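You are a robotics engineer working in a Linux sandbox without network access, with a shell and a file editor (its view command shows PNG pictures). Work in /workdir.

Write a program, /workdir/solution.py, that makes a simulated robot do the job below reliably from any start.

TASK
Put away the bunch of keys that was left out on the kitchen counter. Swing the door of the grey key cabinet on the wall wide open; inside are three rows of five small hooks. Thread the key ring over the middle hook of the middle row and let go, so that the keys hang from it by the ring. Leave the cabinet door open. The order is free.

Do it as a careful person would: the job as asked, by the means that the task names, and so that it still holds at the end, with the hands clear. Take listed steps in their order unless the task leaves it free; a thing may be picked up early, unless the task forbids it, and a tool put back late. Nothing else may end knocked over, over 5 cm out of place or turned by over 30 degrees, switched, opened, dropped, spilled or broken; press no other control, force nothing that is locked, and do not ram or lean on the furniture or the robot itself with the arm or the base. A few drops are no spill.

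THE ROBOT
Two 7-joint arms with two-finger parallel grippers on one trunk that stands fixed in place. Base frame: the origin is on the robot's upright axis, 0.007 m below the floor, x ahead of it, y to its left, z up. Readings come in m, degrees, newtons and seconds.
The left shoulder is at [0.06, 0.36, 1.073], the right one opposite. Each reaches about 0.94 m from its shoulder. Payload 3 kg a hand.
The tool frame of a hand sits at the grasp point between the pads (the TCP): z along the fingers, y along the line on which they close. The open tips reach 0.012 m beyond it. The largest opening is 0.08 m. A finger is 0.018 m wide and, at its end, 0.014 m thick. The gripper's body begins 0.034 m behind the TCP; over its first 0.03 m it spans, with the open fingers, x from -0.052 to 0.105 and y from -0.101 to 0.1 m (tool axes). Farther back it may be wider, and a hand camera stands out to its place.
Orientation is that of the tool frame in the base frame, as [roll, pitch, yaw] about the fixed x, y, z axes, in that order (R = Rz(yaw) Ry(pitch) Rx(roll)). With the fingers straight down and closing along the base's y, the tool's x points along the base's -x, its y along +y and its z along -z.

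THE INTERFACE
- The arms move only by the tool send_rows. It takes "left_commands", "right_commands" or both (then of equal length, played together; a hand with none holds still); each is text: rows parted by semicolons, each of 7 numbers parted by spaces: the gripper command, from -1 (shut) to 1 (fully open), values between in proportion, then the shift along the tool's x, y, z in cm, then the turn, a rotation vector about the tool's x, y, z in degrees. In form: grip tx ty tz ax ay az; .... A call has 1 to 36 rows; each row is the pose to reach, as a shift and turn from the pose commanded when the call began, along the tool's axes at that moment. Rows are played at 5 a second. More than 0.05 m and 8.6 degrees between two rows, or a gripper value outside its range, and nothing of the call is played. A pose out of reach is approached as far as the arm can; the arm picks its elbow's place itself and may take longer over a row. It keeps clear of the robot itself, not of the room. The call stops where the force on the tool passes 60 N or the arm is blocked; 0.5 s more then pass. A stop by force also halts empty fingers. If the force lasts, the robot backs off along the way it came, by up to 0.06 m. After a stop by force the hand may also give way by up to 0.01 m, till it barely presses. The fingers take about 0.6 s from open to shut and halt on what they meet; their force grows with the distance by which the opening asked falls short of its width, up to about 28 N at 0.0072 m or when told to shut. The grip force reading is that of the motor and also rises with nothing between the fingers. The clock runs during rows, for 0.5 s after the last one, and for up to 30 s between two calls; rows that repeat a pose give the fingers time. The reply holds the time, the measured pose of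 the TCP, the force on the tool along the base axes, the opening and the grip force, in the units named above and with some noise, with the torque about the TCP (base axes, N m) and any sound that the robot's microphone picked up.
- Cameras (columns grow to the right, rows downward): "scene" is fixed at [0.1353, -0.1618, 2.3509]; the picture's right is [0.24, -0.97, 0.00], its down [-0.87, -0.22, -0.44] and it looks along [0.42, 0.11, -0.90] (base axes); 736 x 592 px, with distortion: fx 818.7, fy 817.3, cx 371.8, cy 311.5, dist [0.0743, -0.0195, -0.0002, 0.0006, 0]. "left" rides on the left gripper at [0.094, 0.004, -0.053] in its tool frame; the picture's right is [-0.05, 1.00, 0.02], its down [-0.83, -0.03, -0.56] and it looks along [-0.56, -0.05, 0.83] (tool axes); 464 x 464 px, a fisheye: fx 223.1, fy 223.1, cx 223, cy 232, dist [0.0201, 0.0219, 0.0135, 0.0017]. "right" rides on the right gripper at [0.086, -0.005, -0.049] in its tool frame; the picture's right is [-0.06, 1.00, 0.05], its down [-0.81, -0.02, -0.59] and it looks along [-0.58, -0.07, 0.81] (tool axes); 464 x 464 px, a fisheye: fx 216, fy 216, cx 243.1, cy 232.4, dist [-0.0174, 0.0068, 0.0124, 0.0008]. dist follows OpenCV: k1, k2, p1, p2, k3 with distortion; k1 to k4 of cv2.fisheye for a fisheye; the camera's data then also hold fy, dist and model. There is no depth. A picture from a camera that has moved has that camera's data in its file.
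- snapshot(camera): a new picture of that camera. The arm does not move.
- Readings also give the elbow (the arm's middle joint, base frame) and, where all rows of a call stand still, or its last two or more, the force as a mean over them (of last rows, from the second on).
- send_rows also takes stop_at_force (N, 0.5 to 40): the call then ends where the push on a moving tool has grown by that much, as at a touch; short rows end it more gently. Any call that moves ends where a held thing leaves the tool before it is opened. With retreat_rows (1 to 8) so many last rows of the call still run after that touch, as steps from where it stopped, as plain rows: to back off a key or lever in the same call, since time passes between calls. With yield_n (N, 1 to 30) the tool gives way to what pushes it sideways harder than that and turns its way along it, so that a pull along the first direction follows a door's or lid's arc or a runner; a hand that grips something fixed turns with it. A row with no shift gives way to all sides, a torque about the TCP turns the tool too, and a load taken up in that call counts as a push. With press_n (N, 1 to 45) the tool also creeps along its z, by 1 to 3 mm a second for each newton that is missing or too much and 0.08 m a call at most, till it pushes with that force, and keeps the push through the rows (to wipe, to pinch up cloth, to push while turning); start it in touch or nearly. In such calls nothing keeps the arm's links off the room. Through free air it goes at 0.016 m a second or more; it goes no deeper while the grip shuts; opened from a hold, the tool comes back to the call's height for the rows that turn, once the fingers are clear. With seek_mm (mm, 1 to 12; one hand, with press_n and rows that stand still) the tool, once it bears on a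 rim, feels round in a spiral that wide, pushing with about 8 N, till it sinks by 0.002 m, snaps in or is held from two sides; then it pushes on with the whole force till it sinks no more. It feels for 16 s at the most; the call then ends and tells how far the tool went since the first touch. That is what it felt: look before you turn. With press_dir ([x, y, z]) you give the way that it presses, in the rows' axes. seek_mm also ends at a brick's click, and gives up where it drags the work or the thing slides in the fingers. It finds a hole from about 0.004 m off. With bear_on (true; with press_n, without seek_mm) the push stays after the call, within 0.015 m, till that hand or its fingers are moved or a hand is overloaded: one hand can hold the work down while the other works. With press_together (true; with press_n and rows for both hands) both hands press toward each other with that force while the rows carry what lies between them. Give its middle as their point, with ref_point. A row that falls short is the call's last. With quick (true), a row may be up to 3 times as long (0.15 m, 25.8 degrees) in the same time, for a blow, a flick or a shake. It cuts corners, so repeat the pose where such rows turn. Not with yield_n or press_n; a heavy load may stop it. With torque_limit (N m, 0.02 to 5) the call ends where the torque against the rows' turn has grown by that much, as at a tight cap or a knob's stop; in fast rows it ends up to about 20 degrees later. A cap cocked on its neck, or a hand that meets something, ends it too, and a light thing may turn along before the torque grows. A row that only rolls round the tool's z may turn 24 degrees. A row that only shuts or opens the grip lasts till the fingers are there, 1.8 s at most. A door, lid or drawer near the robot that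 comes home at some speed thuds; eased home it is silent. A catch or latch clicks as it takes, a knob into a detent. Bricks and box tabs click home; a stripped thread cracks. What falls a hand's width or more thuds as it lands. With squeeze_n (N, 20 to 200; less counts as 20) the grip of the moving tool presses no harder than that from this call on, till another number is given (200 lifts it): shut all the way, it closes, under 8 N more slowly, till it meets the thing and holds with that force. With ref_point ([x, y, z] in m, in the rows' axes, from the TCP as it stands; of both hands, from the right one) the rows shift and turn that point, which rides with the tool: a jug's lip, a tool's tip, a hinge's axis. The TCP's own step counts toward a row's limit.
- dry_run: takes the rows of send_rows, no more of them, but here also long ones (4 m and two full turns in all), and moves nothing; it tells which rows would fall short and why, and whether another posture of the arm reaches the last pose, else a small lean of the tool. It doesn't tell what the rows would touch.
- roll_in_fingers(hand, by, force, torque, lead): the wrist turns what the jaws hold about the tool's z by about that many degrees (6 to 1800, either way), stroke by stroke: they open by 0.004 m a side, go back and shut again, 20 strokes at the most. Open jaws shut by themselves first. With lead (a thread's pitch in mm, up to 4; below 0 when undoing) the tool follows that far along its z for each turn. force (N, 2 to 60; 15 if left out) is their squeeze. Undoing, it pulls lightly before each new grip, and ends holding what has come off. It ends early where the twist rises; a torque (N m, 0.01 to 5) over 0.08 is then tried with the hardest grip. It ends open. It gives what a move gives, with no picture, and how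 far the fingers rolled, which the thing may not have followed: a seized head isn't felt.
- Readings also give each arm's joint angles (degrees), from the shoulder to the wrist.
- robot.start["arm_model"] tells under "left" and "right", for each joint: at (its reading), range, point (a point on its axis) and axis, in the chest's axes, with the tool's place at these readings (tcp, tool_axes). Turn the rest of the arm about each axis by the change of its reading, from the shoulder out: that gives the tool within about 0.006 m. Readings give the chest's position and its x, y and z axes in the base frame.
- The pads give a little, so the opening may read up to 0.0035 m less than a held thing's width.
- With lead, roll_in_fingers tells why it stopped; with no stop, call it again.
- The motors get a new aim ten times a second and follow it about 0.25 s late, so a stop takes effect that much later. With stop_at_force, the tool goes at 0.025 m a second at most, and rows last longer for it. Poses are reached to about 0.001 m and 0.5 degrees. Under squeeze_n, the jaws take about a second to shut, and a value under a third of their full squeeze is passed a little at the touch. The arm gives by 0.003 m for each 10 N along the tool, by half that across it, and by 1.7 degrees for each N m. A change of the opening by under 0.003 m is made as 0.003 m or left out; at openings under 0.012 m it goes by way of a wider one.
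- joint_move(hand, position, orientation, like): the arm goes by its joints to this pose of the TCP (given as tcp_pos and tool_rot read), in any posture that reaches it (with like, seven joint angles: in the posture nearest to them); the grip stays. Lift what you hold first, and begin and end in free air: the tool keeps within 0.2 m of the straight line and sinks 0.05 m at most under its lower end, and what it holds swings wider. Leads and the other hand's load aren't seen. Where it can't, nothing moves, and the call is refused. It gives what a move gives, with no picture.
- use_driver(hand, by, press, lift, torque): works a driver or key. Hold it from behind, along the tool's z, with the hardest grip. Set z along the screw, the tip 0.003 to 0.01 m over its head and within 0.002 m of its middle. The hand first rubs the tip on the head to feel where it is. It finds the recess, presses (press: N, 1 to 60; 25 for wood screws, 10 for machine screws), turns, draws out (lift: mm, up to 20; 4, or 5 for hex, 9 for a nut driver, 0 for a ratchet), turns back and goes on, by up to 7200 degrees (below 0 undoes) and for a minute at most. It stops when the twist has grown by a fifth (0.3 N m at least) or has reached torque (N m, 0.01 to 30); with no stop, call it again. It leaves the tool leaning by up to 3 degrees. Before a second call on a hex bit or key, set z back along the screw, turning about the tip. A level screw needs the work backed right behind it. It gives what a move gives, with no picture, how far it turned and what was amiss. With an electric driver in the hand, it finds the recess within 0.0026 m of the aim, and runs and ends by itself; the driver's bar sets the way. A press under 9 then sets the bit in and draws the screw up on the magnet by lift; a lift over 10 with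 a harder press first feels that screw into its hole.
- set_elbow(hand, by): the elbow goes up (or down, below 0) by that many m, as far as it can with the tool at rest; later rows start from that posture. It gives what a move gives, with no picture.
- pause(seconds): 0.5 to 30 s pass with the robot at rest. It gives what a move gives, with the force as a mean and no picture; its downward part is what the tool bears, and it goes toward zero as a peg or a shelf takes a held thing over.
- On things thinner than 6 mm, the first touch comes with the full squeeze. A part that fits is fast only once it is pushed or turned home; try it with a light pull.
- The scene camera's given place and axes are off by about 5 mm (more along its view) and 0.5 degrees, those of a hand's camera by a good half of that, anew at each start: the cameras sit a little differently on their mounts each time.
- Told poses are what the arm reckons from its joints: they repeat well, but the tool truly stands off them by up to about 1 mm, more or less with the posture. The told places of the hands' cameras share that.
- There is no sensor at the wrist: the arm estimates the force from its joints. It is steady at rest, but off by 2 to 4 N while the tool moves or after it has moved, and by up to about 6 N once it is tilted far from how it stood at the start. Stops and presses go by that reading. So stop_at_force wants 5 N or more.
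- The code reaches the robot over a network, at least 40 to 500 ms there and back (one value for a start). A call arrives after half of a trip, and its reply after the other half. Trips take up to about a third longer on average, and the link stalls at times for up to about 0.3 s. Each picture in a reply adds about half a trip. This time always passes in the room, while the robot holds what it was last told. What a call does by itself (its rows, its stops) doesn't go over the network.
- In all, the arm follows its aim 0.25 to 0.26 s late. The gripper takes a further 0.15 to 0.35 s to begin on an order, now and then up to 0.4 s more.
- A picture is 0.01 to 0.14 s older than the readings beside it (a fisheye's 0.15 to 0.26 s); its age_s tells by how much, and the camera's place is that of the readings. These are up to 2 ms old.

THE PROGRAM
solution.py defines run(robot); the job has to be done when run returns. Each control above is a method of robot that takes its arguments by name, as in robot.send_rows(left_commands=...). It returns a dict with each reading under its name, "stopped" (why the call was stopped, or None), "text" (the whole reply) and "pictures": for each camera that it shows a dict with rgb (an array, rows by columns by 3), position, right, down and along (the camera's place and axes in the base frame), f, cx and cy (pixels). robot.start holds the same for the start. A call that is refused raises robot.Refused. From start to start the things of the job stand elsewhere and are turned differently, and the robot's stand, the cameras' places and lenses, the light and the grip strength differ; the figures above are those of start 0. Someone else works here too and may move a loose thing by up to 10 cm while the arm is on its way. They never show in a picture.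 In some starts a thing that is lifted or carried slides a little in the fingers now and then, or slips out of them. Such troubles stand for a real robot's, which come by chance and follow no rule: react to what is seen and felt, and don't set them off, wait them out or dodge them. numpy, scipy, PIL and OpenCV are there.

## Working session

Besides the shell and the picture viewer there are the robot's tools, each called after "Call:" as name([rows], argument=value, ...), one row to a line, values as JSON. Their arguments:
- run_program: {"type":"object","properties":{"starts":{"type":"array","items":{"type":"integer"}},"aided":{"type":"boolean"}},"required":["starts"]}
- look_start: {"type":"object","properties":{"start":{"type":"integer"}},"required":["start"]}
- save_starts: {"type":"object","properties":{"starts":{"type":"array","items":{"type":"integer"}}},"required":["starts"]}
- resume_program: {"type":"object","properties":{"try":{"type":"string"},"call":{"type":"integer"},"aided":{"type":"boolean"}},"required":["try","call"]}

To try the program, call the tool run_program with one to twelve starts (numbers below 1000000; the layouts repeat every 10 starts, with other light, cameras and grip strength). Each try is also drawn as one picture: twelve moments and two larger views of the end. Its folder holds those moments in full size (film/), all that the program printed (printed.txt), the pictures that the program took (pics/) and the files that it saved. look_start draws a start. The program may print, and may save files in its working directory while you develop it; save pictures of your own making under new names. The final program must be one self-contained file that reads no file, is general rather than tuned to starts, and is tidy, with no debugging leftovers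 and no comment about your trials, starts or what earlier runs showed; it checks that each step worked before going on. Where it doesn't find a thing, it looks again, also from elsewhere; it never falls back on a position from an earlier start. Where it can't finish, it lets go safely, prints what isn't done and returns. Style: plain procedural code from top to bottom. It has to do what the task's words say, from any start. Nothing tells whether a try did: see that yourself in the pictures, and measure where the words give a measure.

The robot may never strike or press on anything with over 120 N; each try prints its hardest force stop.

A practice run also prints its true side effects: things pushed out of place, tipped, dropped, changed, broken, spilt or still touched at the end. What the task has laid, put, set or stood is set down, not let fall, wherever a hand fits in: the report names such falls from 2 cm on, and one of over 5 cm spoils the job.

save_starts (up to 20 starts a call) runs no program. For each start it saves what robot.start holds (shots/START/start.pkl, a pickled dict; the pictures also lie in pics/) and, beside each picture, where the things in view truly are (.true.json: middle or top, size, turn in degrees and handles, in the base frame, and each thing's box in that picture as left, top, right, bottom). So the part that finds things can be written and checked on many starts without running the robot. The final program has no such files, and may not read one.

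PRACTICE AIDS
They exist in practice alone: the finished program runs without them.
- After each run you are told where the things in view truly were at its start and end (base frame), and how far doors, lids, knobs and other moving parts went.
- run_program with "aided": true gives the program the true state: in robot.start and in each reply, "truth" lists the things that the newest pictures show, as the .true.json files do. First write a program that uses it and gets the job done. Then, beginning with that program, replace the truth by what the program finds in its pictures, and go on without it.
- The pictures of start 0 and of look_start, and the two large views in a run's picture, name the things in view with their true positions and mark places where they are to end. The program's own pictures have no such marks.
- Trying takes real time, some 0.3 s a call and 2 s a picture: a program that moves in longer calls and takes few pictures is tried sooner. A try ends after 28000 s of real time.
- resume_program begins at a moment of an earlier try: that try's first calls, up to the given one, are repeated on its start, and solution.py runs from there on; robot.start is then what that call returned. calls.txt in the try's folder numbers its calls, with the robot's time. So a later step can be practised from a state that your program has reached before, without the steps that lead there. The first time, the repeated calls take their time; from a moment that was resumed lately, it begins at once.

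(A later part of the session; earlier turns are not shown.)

View /workdir/runs/058_start104/film.png

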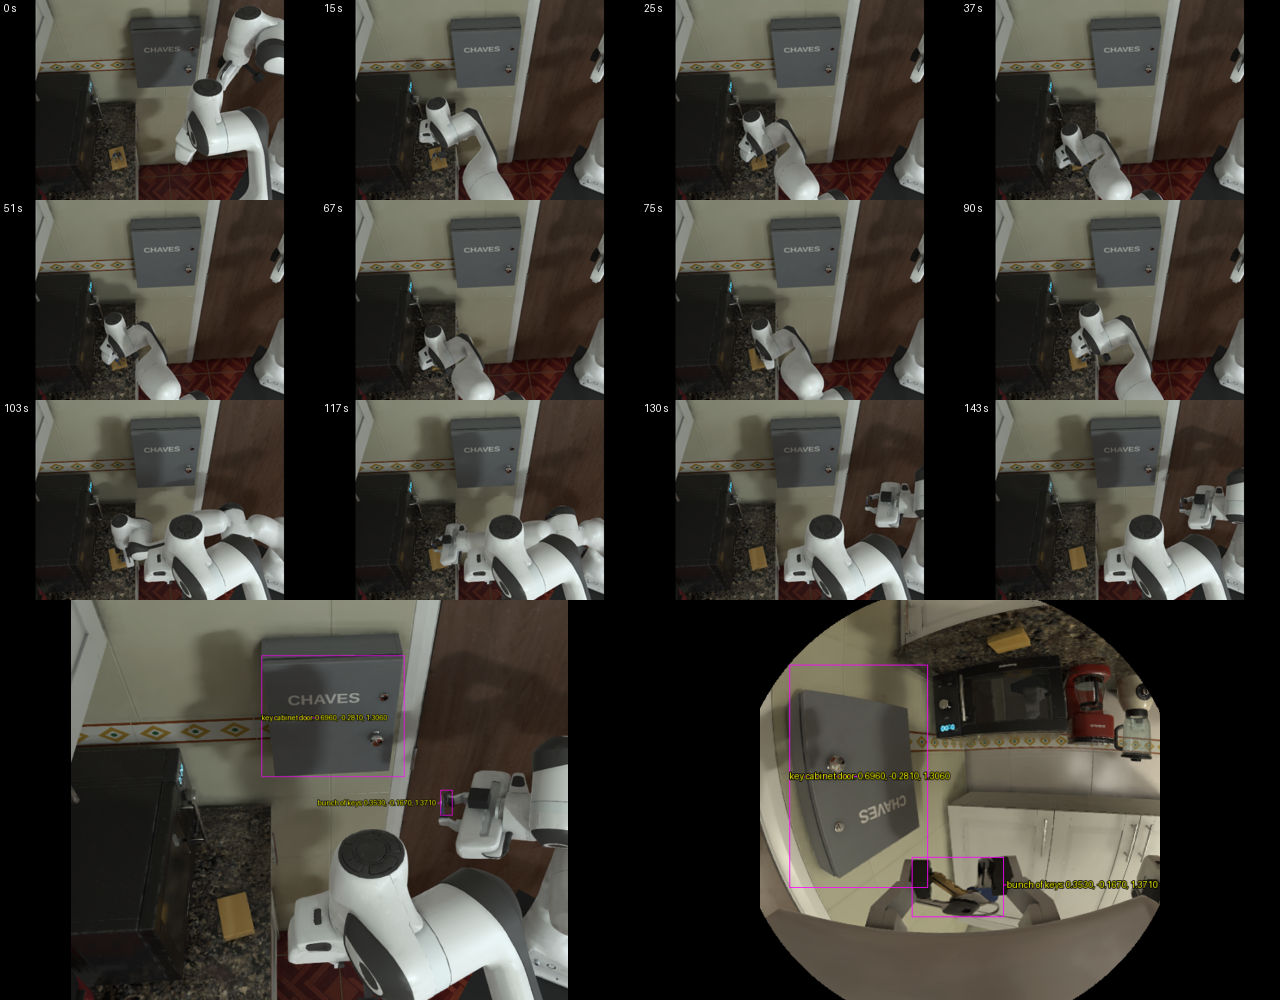

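```bash
cd /workdir && ls && ls dev src && wc -l src/*.py && cat src/task.py
```

```text
dev
pics
runs
shots
solution.py
src
start0
v
dev:
audit.py
ba.py
base.py
cal.pkl
cam.py
e1.py
e10.py
e11.py
e12.py
e13.py
e2.py
e3.py
e4.py
e5.py
e6.py
e7.py
e8.py
e9.py
ik.py
inhand.py
ks.py
lg
m1.py
mk
mkres.py
mkx1.py
nt
proxy.py
ql
sm.py
tail.py
u.py
w.py
x1.py
x2.py
x3.py
x4.py
x5.py
xs.py

src:
core.py
find.py
see.py
task.py
  211 src/core.py
  215 src/find.py
  115 src/see.py
  387 src/task.py
  928 total
# ---------------------------------------------------------------- working the door

AJAR = 50
CARRY = 15  # pitch of the fingers at which the heads of the held keys rest on the pads


def before(frame, place, pitch, yaw=0):
    """A tool pose at a place in the cabinet's or the door's frame, facing that thing when yaw is 0."""
    return at(frame, place), facing(turn(UP, yaw) @ -frame[1][:, 1], pitch)


def locate_door(rig, viewpoints):
    for viewpoint in viewpoints:
        go(rig, "left", viewpoint)
        view = look(rig, "left")
        door = spot_door(view)
        if door is not None:
            door, score = fit_upright([view], door, door_outline(), 0.018, 7, blurs=(6, 5, 4, 3, 2, 1, 1, 0, 0, 0))
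            note('door', door, score)
            if score > 0.45:
                return door
    raise Trouble("the door of the key cabinet was not found")


def find_cabinet(rig):
    """The cabinet's frame and the door's."""
    overview = [as_view(rig.robot.start["pictures"][hand], tool(rig, hand), rig.lens[hand]) for hand in HANDS]
    viewpoints = [(np.array(place), facing(heading(direction), 30)) for place, direction in
                  (((0.38, 0.2, 1.38), -15), ((0.36, 0.14, 1.46), -40), ((0.34, 0.28, 1.44), 10))]
    tune_camera(rig, "right", overview[1], parking_pose("right"))
    tune_camera(rig, "left", overview[0], viewpoints[0])
    door = locate_door(rig, viewpoints)
    return swung(door, -angle_to_walls(overview, door)), door


def pull_ajar(rig, cabinet, door):
    """Opens the door halfway by its knob. Returns the cabinet's frame as seen from close by."""
    stand_off = np.array([0.19, 0.17, 0.04])
    swing(rig, "left", before(door, stand_off, 35), [40, 10, 0, 90, 0, 30, -45])
    for squeeze in (30, 200, 200):
        views = []
        for place in (stand_off, KNOB + (0, 0.04, 0)):
            go(rig, "left", before(door, place, 35), opening=0.08)
            views.append(look(rig, "left"))
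            door, _ = fit_upright(views, door, door_outline(), 0.007, 2)
            note('door', door, _)
        go(rig, "left", before(door, KNOB, 35), stop_at_force=10)
        go(rig, "left", opening=0, hold=6, squeeze_n=squeeze)
        arc = np.linspace(0, AJAR + bearing(door[1][:, 0], cabinet[1][:, 0]), 20)
        pulled = (holds(rig, "left")
                  and not go(rig, "left", *[before(swung(door, angle), KNOB, 35) for angle in arc], may_stop=True)
                  and holds(rig, "left"))
        go(rig, "left", opening=0.08, hold=3)
        out = np.cross(UP, rig.aim["left"][1][:, 1])
        nudge(rig, "left", out * 0.06)
        if pulled:
            go(rig, "left", before(cabinet, (0.08, 0.36, 0.03), 40))
            return door[0], cabinet[1]
        door = door[0], wall_axes(np.cross(UP, out))
        door = locate_door(rig, [before(door, stand_off + shift, 35) for shift in ((0, 0, 0.04), (-0.05, 0.08, 0.08))])
    raise Trouble("the door could not be pulled open")


def push_wide_open(rig, cabinet):
    """Pushes the door on from inside with the side of the left hand. Tells whether it is seen wide open."""
    sweep = [before(cabinet, 0.26 * heading(angle) + (0.106, -0.075, 0.11), CARRY) for angle in np.linspace(45, 98, 30)]
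    for place in ((0.2, 0.26, 0.14), (0.18, 0.2, 0.11)):
        go(rig, "left", before(cabinet, (0.33, 0.29, 0.11), CARRY), before(cabinet, (0.33, 0.115, 0.11), CARRY))
        go(rig, "left", *sweep, may_stop=True)
        go(rig, "left", before(cabinet, place, CARRY, 20))
        if door_angle(look(rig, "left"), cabinet) > 90:
            return True
    return False


# ---------------------------------------------------------------- fetching the keys

LOWEST_KEY, TOP_KEY = FAN[0][0], FAN[-1][0]
GRIP_REACH = 0.0242
PINCH_OPENING = 0.047
FREE_AIR = (-0.09, 0.13, -0.3), (-0.06, 0.55, -0.28)  # over the counter, clear of the microwave and the wall


def blade_grip(keys, key):
    """Where the jaws take an outer key's blade together with the middle one's tip; and that blade's direction."""
    place = heading(key) * GRIP_REACH - heading(key + 90) * math.copysign(0.003, key)
    return at(keys, place), keys[1] @ heading(key)


def glide(rig, cabinet, position, yaw, **options):
    """Moves the left hand over the counter, fingers down, turning its camera to a yaw from the wall's normal."""
    out = cabinet[1][:, 1]
    start, axes = rig.aim["left"]
    way = zip(np.linspace(start, position, 3), np.linspace(bearing(axes[:, 0], out), yaw, 3))
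    return go(rig, "left", *[from_above(rig, "left", p, turn(UP, a) @ out) for p, a in way][1:], **options)


def measure_keys(rig, cabinet, guess):
    """The keys, a ledge of what they lie on and two close views; None if they are not near the guessed place."""
    lookout = at(cabinet, np.clip(within(cabinet, guess) + (0.02, 0, 0.07), *FREE_AIR))
    views = []
    for yaw in sorted((-10, 50), key=lambda yaw: abs(yaw - bearing(rig.aim["left"][1][:, 0], cabinet[1][:, 1]))):
        glide(rig, cabinet, lookout, yaw, opening=PINCH_OPENING)
        views.append(look(rig, "left"))
    keys, _ = spot_flat(views, keys_outline(), (guess, np.eye(3)), (0.05, 0.05), np.linspace(-0.025, 0.025, 11))
    keys, score = fit_upright(views, keys, keys_outline(), 0.005, 3)
    note('keys', keys, score)
    if score < 0.32 or np.linalg.norm(keys[0] - guess) > 0.04:
        return None
    find_ledge = plaque_ledge if on_plaques(cabinet, keys) else counter_ledge
    ledge, score = find_ledge(views, cabinet, keys)
    note('ledge', within(cabinet, ledge[0]), score)
    return (keys, ledge, views) if score > 0.3 else None


def find_keys(rig, cabinet):
    """Looks for the keys on the counter, from one place after another, and measures them."""
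    counter = at(cabinet, (-0.13, 0.25, -0.375)), cabinet[1][:, [1, 0, 2]]
    for place, yaw in (((-0.05, 0.32, -0.15), 0), ((-0.06, 0.22, -0.23), 30), ((-0.04, 0.38, -0.2), 60)) * 2:
        glide(rig, cabinet, at(cabinet, place), yaw)
        guess, score = spot_flat([look(rig, "left")], keys_outline(), counter, (0.25, 0.11), (-0.02, 0, 0.02))
        note('keys', guess, score)
        found = score > 0.26 and measure_keys(rig, cabinet, guess[0])
        if found:
            return found
    raise Trouble("the keys were not found on the counter")


def look_again(rig, hand, keys, views):
    """The keys' pose refined by one more picture; None if they no longer lie there."""
    views.append(look(rig, hand))
    keys, score = fit_upright(views, keys, keys_outline(), 0.002, 1.5)
    note('keys', keys, score)
    return keys if score > 0.25 else None


def drag_keys(rig, cabinet, keys, goal):
    """Slides the keys along the counter and then across it to a place, with the shut left hand bearing on them."""
    start = np.maximum(within(cabinet, keys[0]), (-0.17, 0.04, COUNTER_TOP))  # short of the microwave and the wall
    if not glide(rig, cabinet, at(cabinet, start + UP * 0.06), 90, opening=0, stop_at_force=10):
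        feel(rig, "left", -UP * 0.055, step=0.004)
        end = within(cabinet, goal)
        height = within(cabinet, rig.aim["left"][0])[2]
        way = [from_above(rig, "left", at(cabinet, (x, end[1], height)), cabinet[1][:, 0]) for x in (start[0], end[0])]
        go(rig, "left", *way, step=0.006, press_n=7, press_dir=(-rig.aim["left"][1][2]).tolist(), may_stop=True)
    nudge(rig, "left", UP * 0.04)


def shift_keys(rig, cabinet, keys, views, key, goal):
    """Pinches the keys with the left fingertips and lays them down at a pose close by."""
    front = cabinet[1][:, 0]
    place, blade = blade_grip(keys, key)
    yaw = bearing(blade, front) + (90 if bearing(blade, front) < 45 else -90)
    glide(rig, cabinet, place + UP * 0.05 + front * 0.015, yaw)
    blocked = glide(rig, cabinet, place + UP * 0.022, yaw, stop_at_force=10)
    lift = UP * (0.0025 if on_plaques(cabinet, keys) else 0)  # tips that rest on a plaque would drag it along
    keys = None if blocked else look_again(rig, "left", keys, views)
    if keys is not None:
        place, _ = blade_grip(keys, key)
        go(rig, "left", (place + UP * 0.02, rig.aim["left"][1]), step=0.004)
        feel(rig, "left", -UP * 0.019)
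        nudge(rig, "left", 0.28 * lift)
        go(rig, "left", opening=0, hold=5, squeeze_n=20)
        note('pinch', keys, 0)
    if holds(rig, "left"):
        grasp = within(keys, rig.aim["left"][0])
        shift, twist = goal[0] - keys[0], bearing(goal[1][:, 0], keys[1][:, 0])
        way = []
        for part in np.linspace(0, 1, 7):
            carried = keys[0] + shift * (part, part, 0) + lift, turn(UP, twist * part) @ keys[1]
            way.append(from_above(rig, "left", at(carried, grasp), turn(UP, yaw + twist * part) @ cabinet[1][:, 1]))
        go(rig, "left", *way, (way[-1][0] - 0.6 * lift, way[-1][1]), step=0.006, hold=1, stop_at_force=15)
    go(rig, "left", opening=PINCH_OPENING, hold=3)
    nudge(rig, "left", UP * 0.03, step=0.02)


def lay_over_edge(rig, cabinet, overhang):
    """Lays the keys so that the lowest one's blade juts out over a ledge. Returns their pose."""
    found = None
    for _ in range(10):
        keys, ledge, views = found or find_keys(rig, cabinet)
        out = ledge[1][:, 0]
        place, blade = blade_grip(keys, LOWEST_KEY)
        depth, aside, _ = within(ledge, keys[0])
        note('over', (within(ledge, place)[0], bearing(blade, out)), 0)
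        if not on_plaques(cabinet, keys) and (depth < -0.08 or abs(aside) > 0.025):
            goal = at(ledge, (-0.05, 0, 0))
            drag_keys(rig, cabinet, keys, goal)
        elif within(ledge, place)[0] > overhang - 0.004 + 0.037 * abs(np.cross(blade, out)[2]):
            return keys
        elif -120 < bearing(blade_grip(keys, TOP_KEY)[1], cabinet[1][:, 0]) < -20:
            goal = at(ledge, (-0.03, -0.008, 0))
            shift_keys(rig, cabinet, keys, views, TOP_KEY, (goal, flat_axes(cabinet[1][:, 0], -TOP_KEY)))
        else:
            goal = at(ledge, (overhang - GRIP_REACH, -0.012, 0))
            shift_keys(rig, cabinet, keys, views, LOWEST_KEY, (goal, flat_axes(out, -LOWEST_KEY)))
        found = measure_keys(rig, cabinet, goal)
    raise Trouble("the keys could not be laid ready for a firm grip")


def take_keys(rig, hand, keys):
    """Grips the overhanging blades squarely. Returns the keys' pose before and in the tool frame, or None."""
    place, blade = blade_grip(keys, LOWEST_KEY)
    views = []
    for offset in (UP * 0.07 - blade * 0.04, UP * 0.028):
        go(rig, hand, from_above(rig, hand, place + offset, blade), opening=PINCH_OPENING)
        keys = look_again(rig, hand, keys, views)
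        if keys is None:
            return None
        place, blade = blade_grip(keys, LOWEST_KEY)
    above, axes = from_above(rig, hand, place + UP * 0.022, blade)
    start = place + UP * 0.0025
    go(rig, hand, (above, axes), step=0.004)
    if not feel(rig, hand, start - above):
        go(rig, hand, opening=0, hold=7, squeeze_n=30)
    note('grip', keys, 0)
    if not 0.033 < rig.now[hand + "_opening"] < 0.038:
        go(rig, hand, opening=PINCH_OPENING, hold=4)
        return None
    nudge(rig, hand, UP * 0.005, step=0.003, may_stop=True)
    if axes[2, 0] < -0.04:
        # Only blades that lie square to the pads stay put. A hand that had to lean
        # therefore draws back and rights itself while the ring rests on the plaque.
        go(rig, hand, from_above(rig, hand, start + blade * 0.028 + UP * 0.008, blade), step=0.006, may_stop=True)
        nudge(rig, hand, -UP * 0.011, step=0.002, hold=3, may_stop=True)
        nudge(rig, hand, UP * 0.011, step=0.004, may_stop=True)
    square = facing(-blade, 90)
    return keys, (within((start, square), keys[0]), square.T @ keys[1])


def set_down(rig, hand, depth):
    """Lowers the keys till the hand meets what is below, lets go and rises again."""
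    feel(rig, hand, -UP * depth)
    go(rig, hand, opening=PINCH_OPENING, hold=4)
    nudge(rig, hand, UP * 0.05, step=0.012)


def turn_ring_up(rig, cabinet, hand, keys, held):
    """Raises the keys, brings them in over the counter and turns them upright. Tells whether they still sit well."""
    place, blade = blade_grip(keys, LOWEST_KEY)
    level = [from_above(rig, hand, place + shift, blade) for shift in (UP * 0.016, UP * 0.02 - blade * 0.035)]
    x, y, _ = within(cabinet, level[1][0])
    halfway = before(cabinet, (x, y, COUNTER_TOP + 0.067), 60, 15 if hand == "left" else 83)
    upright = before(cabinet, (x, y, COUNTER_TOP + 0.157), CARRY, 0 if hand == "left" else 83)
    go(rig, hand, *level, step=0.01, may_stop=True)
    if holds(rig, hand):
        go(rig, hand, halfway, upright, may_stop=True)
    view = look(rig, hand)
    if not holds(rig, hand):
        return False
    _, score = fit_held(view, held)
    note('held', _, score)
    if score > 0.28:
        return True
    go(rig, hand, halfway, (halfway[0], level[1][1]), stop_at_force=15)
    set_down(rig, hand, 0.07)
    return False


def fetch_keys(rig, cabinet, hand):
    """Gets the keys into a hand, ring upward, clear of the door's swing. Returns their pose in the tool frame."""
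    way_out = {"left": [((-0.04, 0.29, 0.11), 0)],
               "right": [((0, 0.28, -0.08), 83), ((0.3, 0.36, 0.05), 90),
                         ((0.52, 0.2, 0.12), 45), ((0.65, 0.06, 0.12), 0)]}
    for overhang in (0.014, 0.0155, 0.017) * 4:
        swing(rig, "left", before(cabinet, (-0.05, 0.32, -0.15), 90), [10, 20, 0, 90, 0, 70, -30])
        keys = lay_over_edge(rig, cabinet, overhang)
        if hand == "right":
            glide(rig, cabinet, at(cabinet, (0, 0.35, -0.15)), 30)
            swing(rig, "left", before(cabinet, (0.15, 0.62, 0.15), 90), [30, -30, 0, 90, 0, 120, -45])
            go(rig, "right", before(cabinet, (0.42, 0.38, 0.08), 70, 90))
            swing(rig, "right", before(cabinet, (0.03, 0.36, -0.2), 75, 90), [60, 25, -25, 90, 15, 50, -10])
        taken = take_keys(rig, hand, keys)
        if taken and turn_ring_up(rig, cabinet, hand, *taken):
            go(rig, hand, *[before(cabinet, place, CARRY, yaw) for place, yaw in way_out[hand]], may_stop=True)
            if holds(rig, hand):
                if hand == "left" and abs(rig.now["left_joint angles"][4]) > 100:  # the wrist has wound itself up
                    swing(rig, hand, before(cabinet, (0.05, 0.3, 0.13), CARRY), [10, -30, 0, 110, 60, 25, -60])
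                return taken[1]
        nudge(rig, hand, UP * 0.04, step=0.012, opening=PINCH_OPENING)
        if hand == "right":
            go(rig, "right", before(cabinet, (0.1, 0.36, -0.1), 60, 90), before(cabinet, (0.42, 0.38, 0.08), 70, 90))
            park(rig, "right")
        else:
            go(rig, "left", before(cabinet, (-0.03, 0.32, -0.15), 50))
    raise Trouble("the keys could not be picked up")


# ---------------------------------------------------------------- hanging the keys

EYE = RING - (0.0025, 0, 0)


def locate_hooks(rig, cabinet, hand):
    """The cabinet's frame, refined by pictures of its inside."""
    for shift in ((0, 0, 0), (0.02, 0.02, -0.02)):
        views = []
        for place in np.add([(0.2, 0.16, 0.11), (0.15, 0.035, 0.09), (0.2, 0.025, 0.03)], shift):
            go(rig, hand, before(cabinet, place, CARRY))
            views.append(look(rig, hand))
        refined, score = fit_upright(views, cabinet, cabinet_outline(), 0.005, 1.2)
        note('cabinet', refined, score)
        if score > 0.4:
            return refined
    raise Trouble("the hooks were not found")


def ring_at(cabinet, held, place):
    """The tool pose that brings the free part of the ring to a place in the cabinet, leaning toward the wall."""
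    position, axes = before(cabinet, place, 22)
    return position - axes @ at(held, EYE), axes


def hang_keys(rig, cabinet, hand, held):
    """Threads the ring over the middle hook, lets go once a tug shows that it has caught, and looks."""
    for correction in (0, 0.003, -0.003, 0):
        cabinet = locate_hooks(rig, cabinet, hand)
        out = cabinet[1][:, 1]
        path = np.array([HOOK_TIP + (0, 0.02, 0.006), HOOK_TIP, HOOK_BOWL + (0, 0.004, 0), HOOK_BOWL]) + UP * correction
        go(rig, hand, ring_at(cabinet, held, path[0]), step=0.015)
        if not holds(rig, hand):
            raise Trouble("the keys slipped out of the hand")
        held, _ = fit_held(look(rig, hand), held)
        note('held', held, _)
        way = [ring_at(cabinet, held, place) for place in path]
        go(rig, hand, *way, step=0.003, stop_at_force=8)
        if (rig.aim[hand][0] - way[-1][0]) @ out < 0.005 and (
                feel(rig, hand, out * 0.004 - UP * 0.018, step=0.001) or feel(rig, hand, out * 0.03)):
            break
        go(rig, hand, way[0], step=0.003, stop_at_force=10)
    else:
        raise Trouble("the ring did not go over the hook")
    go(rig, hand, opening=0.07, hold=6)
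    nudge(rig, hand, out * 0.04, step=0.005)
    seen = []
    for place in ((0.17, 0.06, 0.02), (0.22, 0.2, 0.03)):
        go(rig, hand, before(cabinet, place, 30))
        seen.append(keys_hang(look(rig, hand), cabinet))
    if not any(seen):
        raise Trouble("the keys are not seen on the hook")


# ---------------------------------------------------------------- the job

def let_go(rig, cabinet, hand):
    """Sets keys that are still held down on the counter, beyond the door's swing, and opens the hand."""
    if not holds(rig, hand):
        return
    yaw = 30 if hand == "left" else 90
    way = [before(cabinet, (0.0, 0.39, -0.25), 70, yaw), before(cabinet, (-0.085, 0.39, -0.34), 80, yaw)]
    if within(cabinet, rig.aim[hand][0])[0] > 0.1:
        way.insert(0, before(cabinet, (0.3, 0.3, 0), 45, yaw / 2))
    if go(rig, hand, *way, stop_at_force=15):
        raise Trouble("the way back to the counter is blocked")
    set_down(rig, hand, 0.06)


def run(robot):
    rig = set_up(robot)
    door_open = keys_hung = False
    cabinet, hand = None, "left"
    try:
        cabinet, door = find_cabinet(rig)
        if in_reach(rig, "left", *before(cabinet, (0.15, -0.05, -0.03), 30)):
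            cabinet = pull_ajar(rig, cabinet, door)
            held = fetch_keys(rig, cabinet, hand)
        else:
            hand = "right"
            held = fetch_keys(rig, cabinet, hand)
            cabinet = pull_ajar(rig, cabinet, door)
        door_open = push_wide_open(rig, cabinet)
        if hand == "right":
            go(rig, "left", before(cabinet, (0.2, 0.42, 0.1), 55))
            park(rig, "left")
            go(rig, "right", before(cabinet, (0.4, 0.1, 0.08), CARRY))
        hang_keys(rig, cabinet, hand, held)
        keys_hung = True
    except (Trouble, robot.Refused) as trouble:
        print(f"Stopping: {trouble}.")
        try:
            let_go(rig, cabinet, hand)
        except (Trouble, robot.Refused) as hindrance:
            print(f"The keys could not be set down: {hindrance}.")
    if not door_open:
        print("Not done: the cabinet door is not seen wide open.")
    if not keys_hung:
        print("Not done: the keys do not hang on the middle hook.")
```

```bash
cd /workdir && cat src/core.py && cat dev/mk dev/xs.py dev/x2.py
```

```text
"""Hangs the bunch of keys from the counter on the middle hook of the key cabinet.

The left hand pulls the door ajar by its knob and lays the keys so that their blades
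overhang an edge. The hand that reaches the hook takes them by the blades, which leaves
the ring free. The left hand pushes the door wide open, and the ring is threaded.

A pose is a pair (position, axes as columns). Lengths are in m and angles in degrees.
The cabinet's frame sits on the hinge at the door's mid-height; its axes run along the
wall toward the door's free edge, out of the wall, and up.
"""
import itertools
import math
from types import SimpleNamespace

import cv2
import numpy as np
from scipy.spatial.transform import Rotation

UP = np.array([0.0, 0.0, 1.0])
HANDS = ("left", "right")


class Trouble(Exception):
    """A step could not be done."""


# ---------------------------------------------------------------- geometry

def unit(v):
    v = np.asarray(v, float)
    return v / np.linalg.norm(v, axis=-1, keepdims=True)


def heading(angle):
    return np.array([math.cos(math.radians(angle)), math.sin(math.radians(angle)), 0.0])


def bearing(direction, zero):
    """Angle about the vertical from one direction to another, within half a turn."""
    return math.degrees(math.atan2(np.cross(zero, direction)[2], np.dot(zero[:2], direction[:2])))


def turn(axis, angle):
    return Rotation.from_rotvec(unit(axis) * angle, degrees=True).as_matrix()


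def turn_between(axes, other):
    """Rotation vector, in the first axes, that leads to the other ones."""
    return Rotation.from_matrix(axes.T @ other).as_rotvec(degrees=True)


def facing(direction, pitch):
    """Tool axes with the fingers pitched down from a level direction and the camera below."""
    z = direction * math.cos(math.radians(pitch)) - UP * math.sin(math.radians(pitch))
    y = np.cross(UP, direction)
    return np.column_stack([np.cross(y, z), y, z])


def flat_axes(direction, angle):
    """Level axes whose x is turned by an angle from a direction."""
    x = turn(UP, angle) @ direction
    return np.column_stack([x, np.cross(UP, x), UP])


def at(pose, points):
    """Base-frame places of points given in the frame of a pose."""
    return pose[0] + np.asarray(points, float) @ pose[1].T


def within(pose, points):
    """Places of base-frame points in the frame of a pose."""
    return (points - pose[0]) @ pose[1]


def swung(pose, angle):
    """The frame of the door when it is opened by a further angle."""
    return pose[0], turn(UP, -angle) @ pose[1]


# ---------------------------------------------------------------- moving the arms

def set_up(robot):
    rig = SimpleNamespace(robot=robot, now=dict(robot.start), aim={}, grip={}, shoulder={}, lens={})
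    for hand in HANDS:
        rig.aim[hand] = tool(rig, hand)
        rig.grip[hand] = 1.0
        rig.shoulder[hand] = np.add(rig.now["chest position"], rig.now["arm_model"][hand]["point"][0])
        rig.lens[hand] = np.zeros(3)
    return rig


def tool(rig, hand):
    axes = Rotation.from_euler("xyz", rig.now[hand + "_tool_rot"], degrees=True).as_matrix()
    return np.array(rig.now[hand + "_tcp_pos"], float), axes


def holds(rig, hand):
    """Whether the jaws are shut on something as wide as the knob or the fanned blades."""
    return rig.grip[hand] < 0 and rig.now[hand + "_opening"] > 0.015


def in_reach(rig, hand, position, axes):
    """Whether the arm reaches a pose with its elbow still a little bent."""
    fingers = axes[:, 2]
    wrist = position - 0.207 * fingers - rig.shoulder[hand]
    return math.hypot(wrist @ fingers, np.linalg.norm(np.cross(wrist, fingers)) - 0.088) < 0.712


def from_above(rig, hand, position, camera_side):
    """A pose with level jaws and the fingers as nearly straight down as the arm's reach allows."""
    for lean in sorted(range(-45, 46), key=abs):
        axes = facing(-camera_side, 90 + lean)
        if in_reach(rig, hand, position, axes):
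            return position, axes
    raise Trouble(f"the keys are out of the {hand} arm's reach")


def rest(rig, hand, seconds):
    rig.now.update(rig.robot.pause(seconds=seconds))
    rig.aim[hand] = tool(rig, hand)


def apart(pose, other):
    """How much two poses differ, with a degree counted as 3 mm."""
    return np.linalg.norm(other[0] - pose[0]) + 0.003 * np.linalg.norm(turn_between(pose[1], other[1]))


def in_steps(first, way, step):
    """The poses, a short step apart, that lead from one pose through others."""
    poses = []
    for (start, start_axes), (position, axes) in zip([first, *way], way):
        twist = turn_between(start_axes, axes)
        count = math.ceil(max(1, np.linalg.norm(position - start) / step, np.linalg.norm(twist) / 7))
        for part in np.arange(1, count + 1) / count:
            turned = Rotation.from_rotvec(twist * part, degrees=True).as_matrix()
            poses.append((start + (position - start) * part, start_axes @ turned))
    return poses


def go(rig, hand, *way, step=0.03, opening=None, hold=0, may_stop=False, **options):
    """Moves a tool through poses. Tells whether it was stopped, where a stop is allowed for."""
    if opening is not None:
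        rig.grip[hand] = opening / 0.04 - 1
    poses = in_steps(rig.aim[hand], way, step) + [way[-1] if way else rig.aim[hand]] * hold
    for _ in range(20):
        batch, aim = poses[:36], rig.aim[hand]
        rows = [[rig.grip[hand], *within(aim, p) * 100, *turn_between(aim[1], a)] for p, a in batch]
        text = "; ".join(" ".join(f"{value:.4f}" for value in row) for row in rows)
        rig.now.update(rig.robot.send_rows(**{hand + "_commands": text}, **options))
        stopped, reached = rig.now["stopped"], tool(rig, hand)
        fell_short = "out of reach" in rig.now["text"] or apart(reached, batch[-1]) > 0.025
        rig.aim[hand] = reached if stopped or fell_short else batch[-1]
        if stopped and may_stop:
            rest(rig, hand, 1.5)  # jaws that have lost their load shut in this time
        if stopped and (may_stop or "stop_at_force" in options):
            return True
        if stopped:
            raise Trouble(f"the {hand} hand was stopped on its way")
        if fell_short:  # the call ended at the row in question, so the rest is sent anew
            misses = [apart(reached, pose) for pose in batch]
            if min(misses) > 0.04:
                break
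            poses = in_steps(reached, poses[np.argmin(misses) + 1:], step)
        else:
            poses = poses[36:]
        if not poses:
            return False
    raise Trouble(f"the {hand} hand fell short of its goal")


def nudge(rig, hand, shift, **options):
    position, axes = rig.aim[hand]
    return go(rig, hand, (position + shift, axes), **options)


def feel(rig, hand, shift, step=0.002):
    """Shifts a tool slowly and tells whether it met something. Only a stop that recurs on the spot counts."""
    position, axes = rig.aim[hand]
    last_stop = None
    for _ in range(5):
        if not go(rig, hand, (position + shift, axes), step=step, hold=2, stop_at_force=6):
            return False
        stop = rig.aim[hand][0] @ unit(shift)
        if last_stop is not None and stop < last_stop + 0.0015:
            break
        last_stop = stop
    return True


def swing(rig, hand, goal, posture):
    """Takes the arm through free air to a pose, in a posture like the given joint angles."""
    angles = Rotation.from_matrix(goal[1]).as_euler("xyz", degrees=True)
    try:
        rig.now.update(rig.robot.joint_move(
            hand=hand, position=goal[0].tolist(), orientation=angles.tolist(), like=posture))
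    except rig.robot.Refused:
        go(rig, hand, goal)
        return
    rig.aim[hand] = tool(rig, hand)
    if rig.now["stopped"]:
        raise Trouble(f"the {hand} hand was {rig.now['stopped']}")


def parking_pose(hand):
    return np.array([0.22, 0.45 if hand == "left" else -0.36, 1.45]), facing(heading(0), 90)


def park(rig, hand):
    swing(rig, hand, parking_pose(hand), [0, -40, 0, 90, 0, 125, -20])


#!/bin/bash
cd /workdir
if [ "$1" = final ]; then cat src/core.py src/see.py src/find.py src/task.py | grep -v "^ *note(" > solution.py
else cat src/core.py src/see.py src/find.py src/task.py $@ dev/proxy.py > solution.py; fi
python -c "import ast;ast.parse(open('solution.py').read())"; wc -l solution.py


def show(rig, hand, tag):
    P = _P[0]; rig.now.update(P.pause(seconds=0.5)); P.snapshot(camera=hand); T = tool(rig, hand); k = P.thing('bunch')[0]
    print(tag, '%.1fs' % rig.now['time'], 'o', rig.now[hand + '_opening'], rig.now[hand + '_grip_force'], (within(T, np.array(k['centre'])) * 1000).round(1), 'tilt', k.get('tilt'), 'pitch %.0f' % math.degrees(math.asin(-T[1][2, 2])), '' if any('bunch' in s for s in P.seen) else 'UNSEEN')
def rig_for(robot, **grip):
    rig = SimpleNamespace(robot=robot, now=dict(robot.start), aim={}, grip={'left': 1, 'right': 1, **grip}, lens={h: np.zeros(3) for h in HANDS}, shoulder={'left': np.array([0.06, 0.36, 1.073]), 'right': np.array([0.06, -0.36, 1.073])})
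    for h in HANDS: rig.aim[h] = tool(rig, h)
    return rig
def quick(rig, hand, tag=''):
    P = _P[0]; P.snapshot(camera=hand); rig.now.update(P.last); T = tool(rig, hand); k = P.thing('bunch')[0]
    print(tag, '%.1fs' % rig.now['time'], 'o', rig.now[hand + '_opening'], (within(T, np.array(k['centre'])) * 1000).round(1), k.get('tilt'))
def run(robot):
    print([l for l in robot.start['text'].split('\n') if 'left' not in l[:5] and 'chest' not in l])
```

Call:
resume_program(try="runs/058_start104", call=70)

```text
start 104: the program ran to its end; ended at 123 s after 0 calls; force stops 0; side effects: house keys is still touched; picture: runs/059_start104/film.png
truly, at the start (base frame, m): key cabinet door middle [0.696, -0.281, 1.306], turned to 0.0 degrees (shut 0.0, open 105.0); bunch of keys middle [0.724, 0.113, 0.944], turned 124.0 degrees
truly, at the end (base frame, m): key cabinet door middle [0.696, -0.281, 1.306], turned to 0.0 degrees (shut 0.0, open 105.0); bunch of keys middle [0.326, -0.17, 1.399], turned -90.0 degrees
truly, parts that move: key cabinet door turns from 0 (shut) to 105 (open) degrees: 0 at the start, 0 to 0 on the way, 0 at the end; microwave door turns from 0 (shut) to 100 (open) degrees: 0 at the start, 0 to 0 on the way, 0 at the end; microwave time dial turns from 0 (shut) to 330 (open) degrees: -0 at the start, -0 to -0 on the way, -0 at the end; microwave stop button slides from 0 (shut) to 2 (open) mm: -0 at the start, -0 to -0 on the way, -0 at the end; microwave turntable turns from 0 (shut) to 90 (open) degrees: 0 at the start, 0 to 0 on the way, 0 at the end; right counter cupboard door turns from 0 (shut) to 94 (open) degrees: 0 at the start, 0 to 0 on the way, 0 at the end
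['time: 123.3', 'right_tcp_pos: [0.3187, -0.1758, 1.3754]', 'right_tool_rot: [180.0, 75.8, -158.0]', 'right_wrist_force: [-0.4, 0.0, -1.9]', 'right_ft_torque: [0.23, 0.01, 0.03]', 'right_opening: 0.0356', 'right_grip_force: 27.4', 'right_joint angles: [25.6, -53.4, 14.1, 127.5, 163.9, -32.6, -152.3]', 'right_elbow: [-0.135, -0.4309, 1.326]', 'right hand out of reach, approached as far as the arm can: row 23 (row 23: joint 5, 6 at its end (1 is at the shoulder); short by 0.01 m and 2.0 degrees)', "right joints allow a turn about the tool's z of: [270.0, -60.0]"]
cpu 0
```

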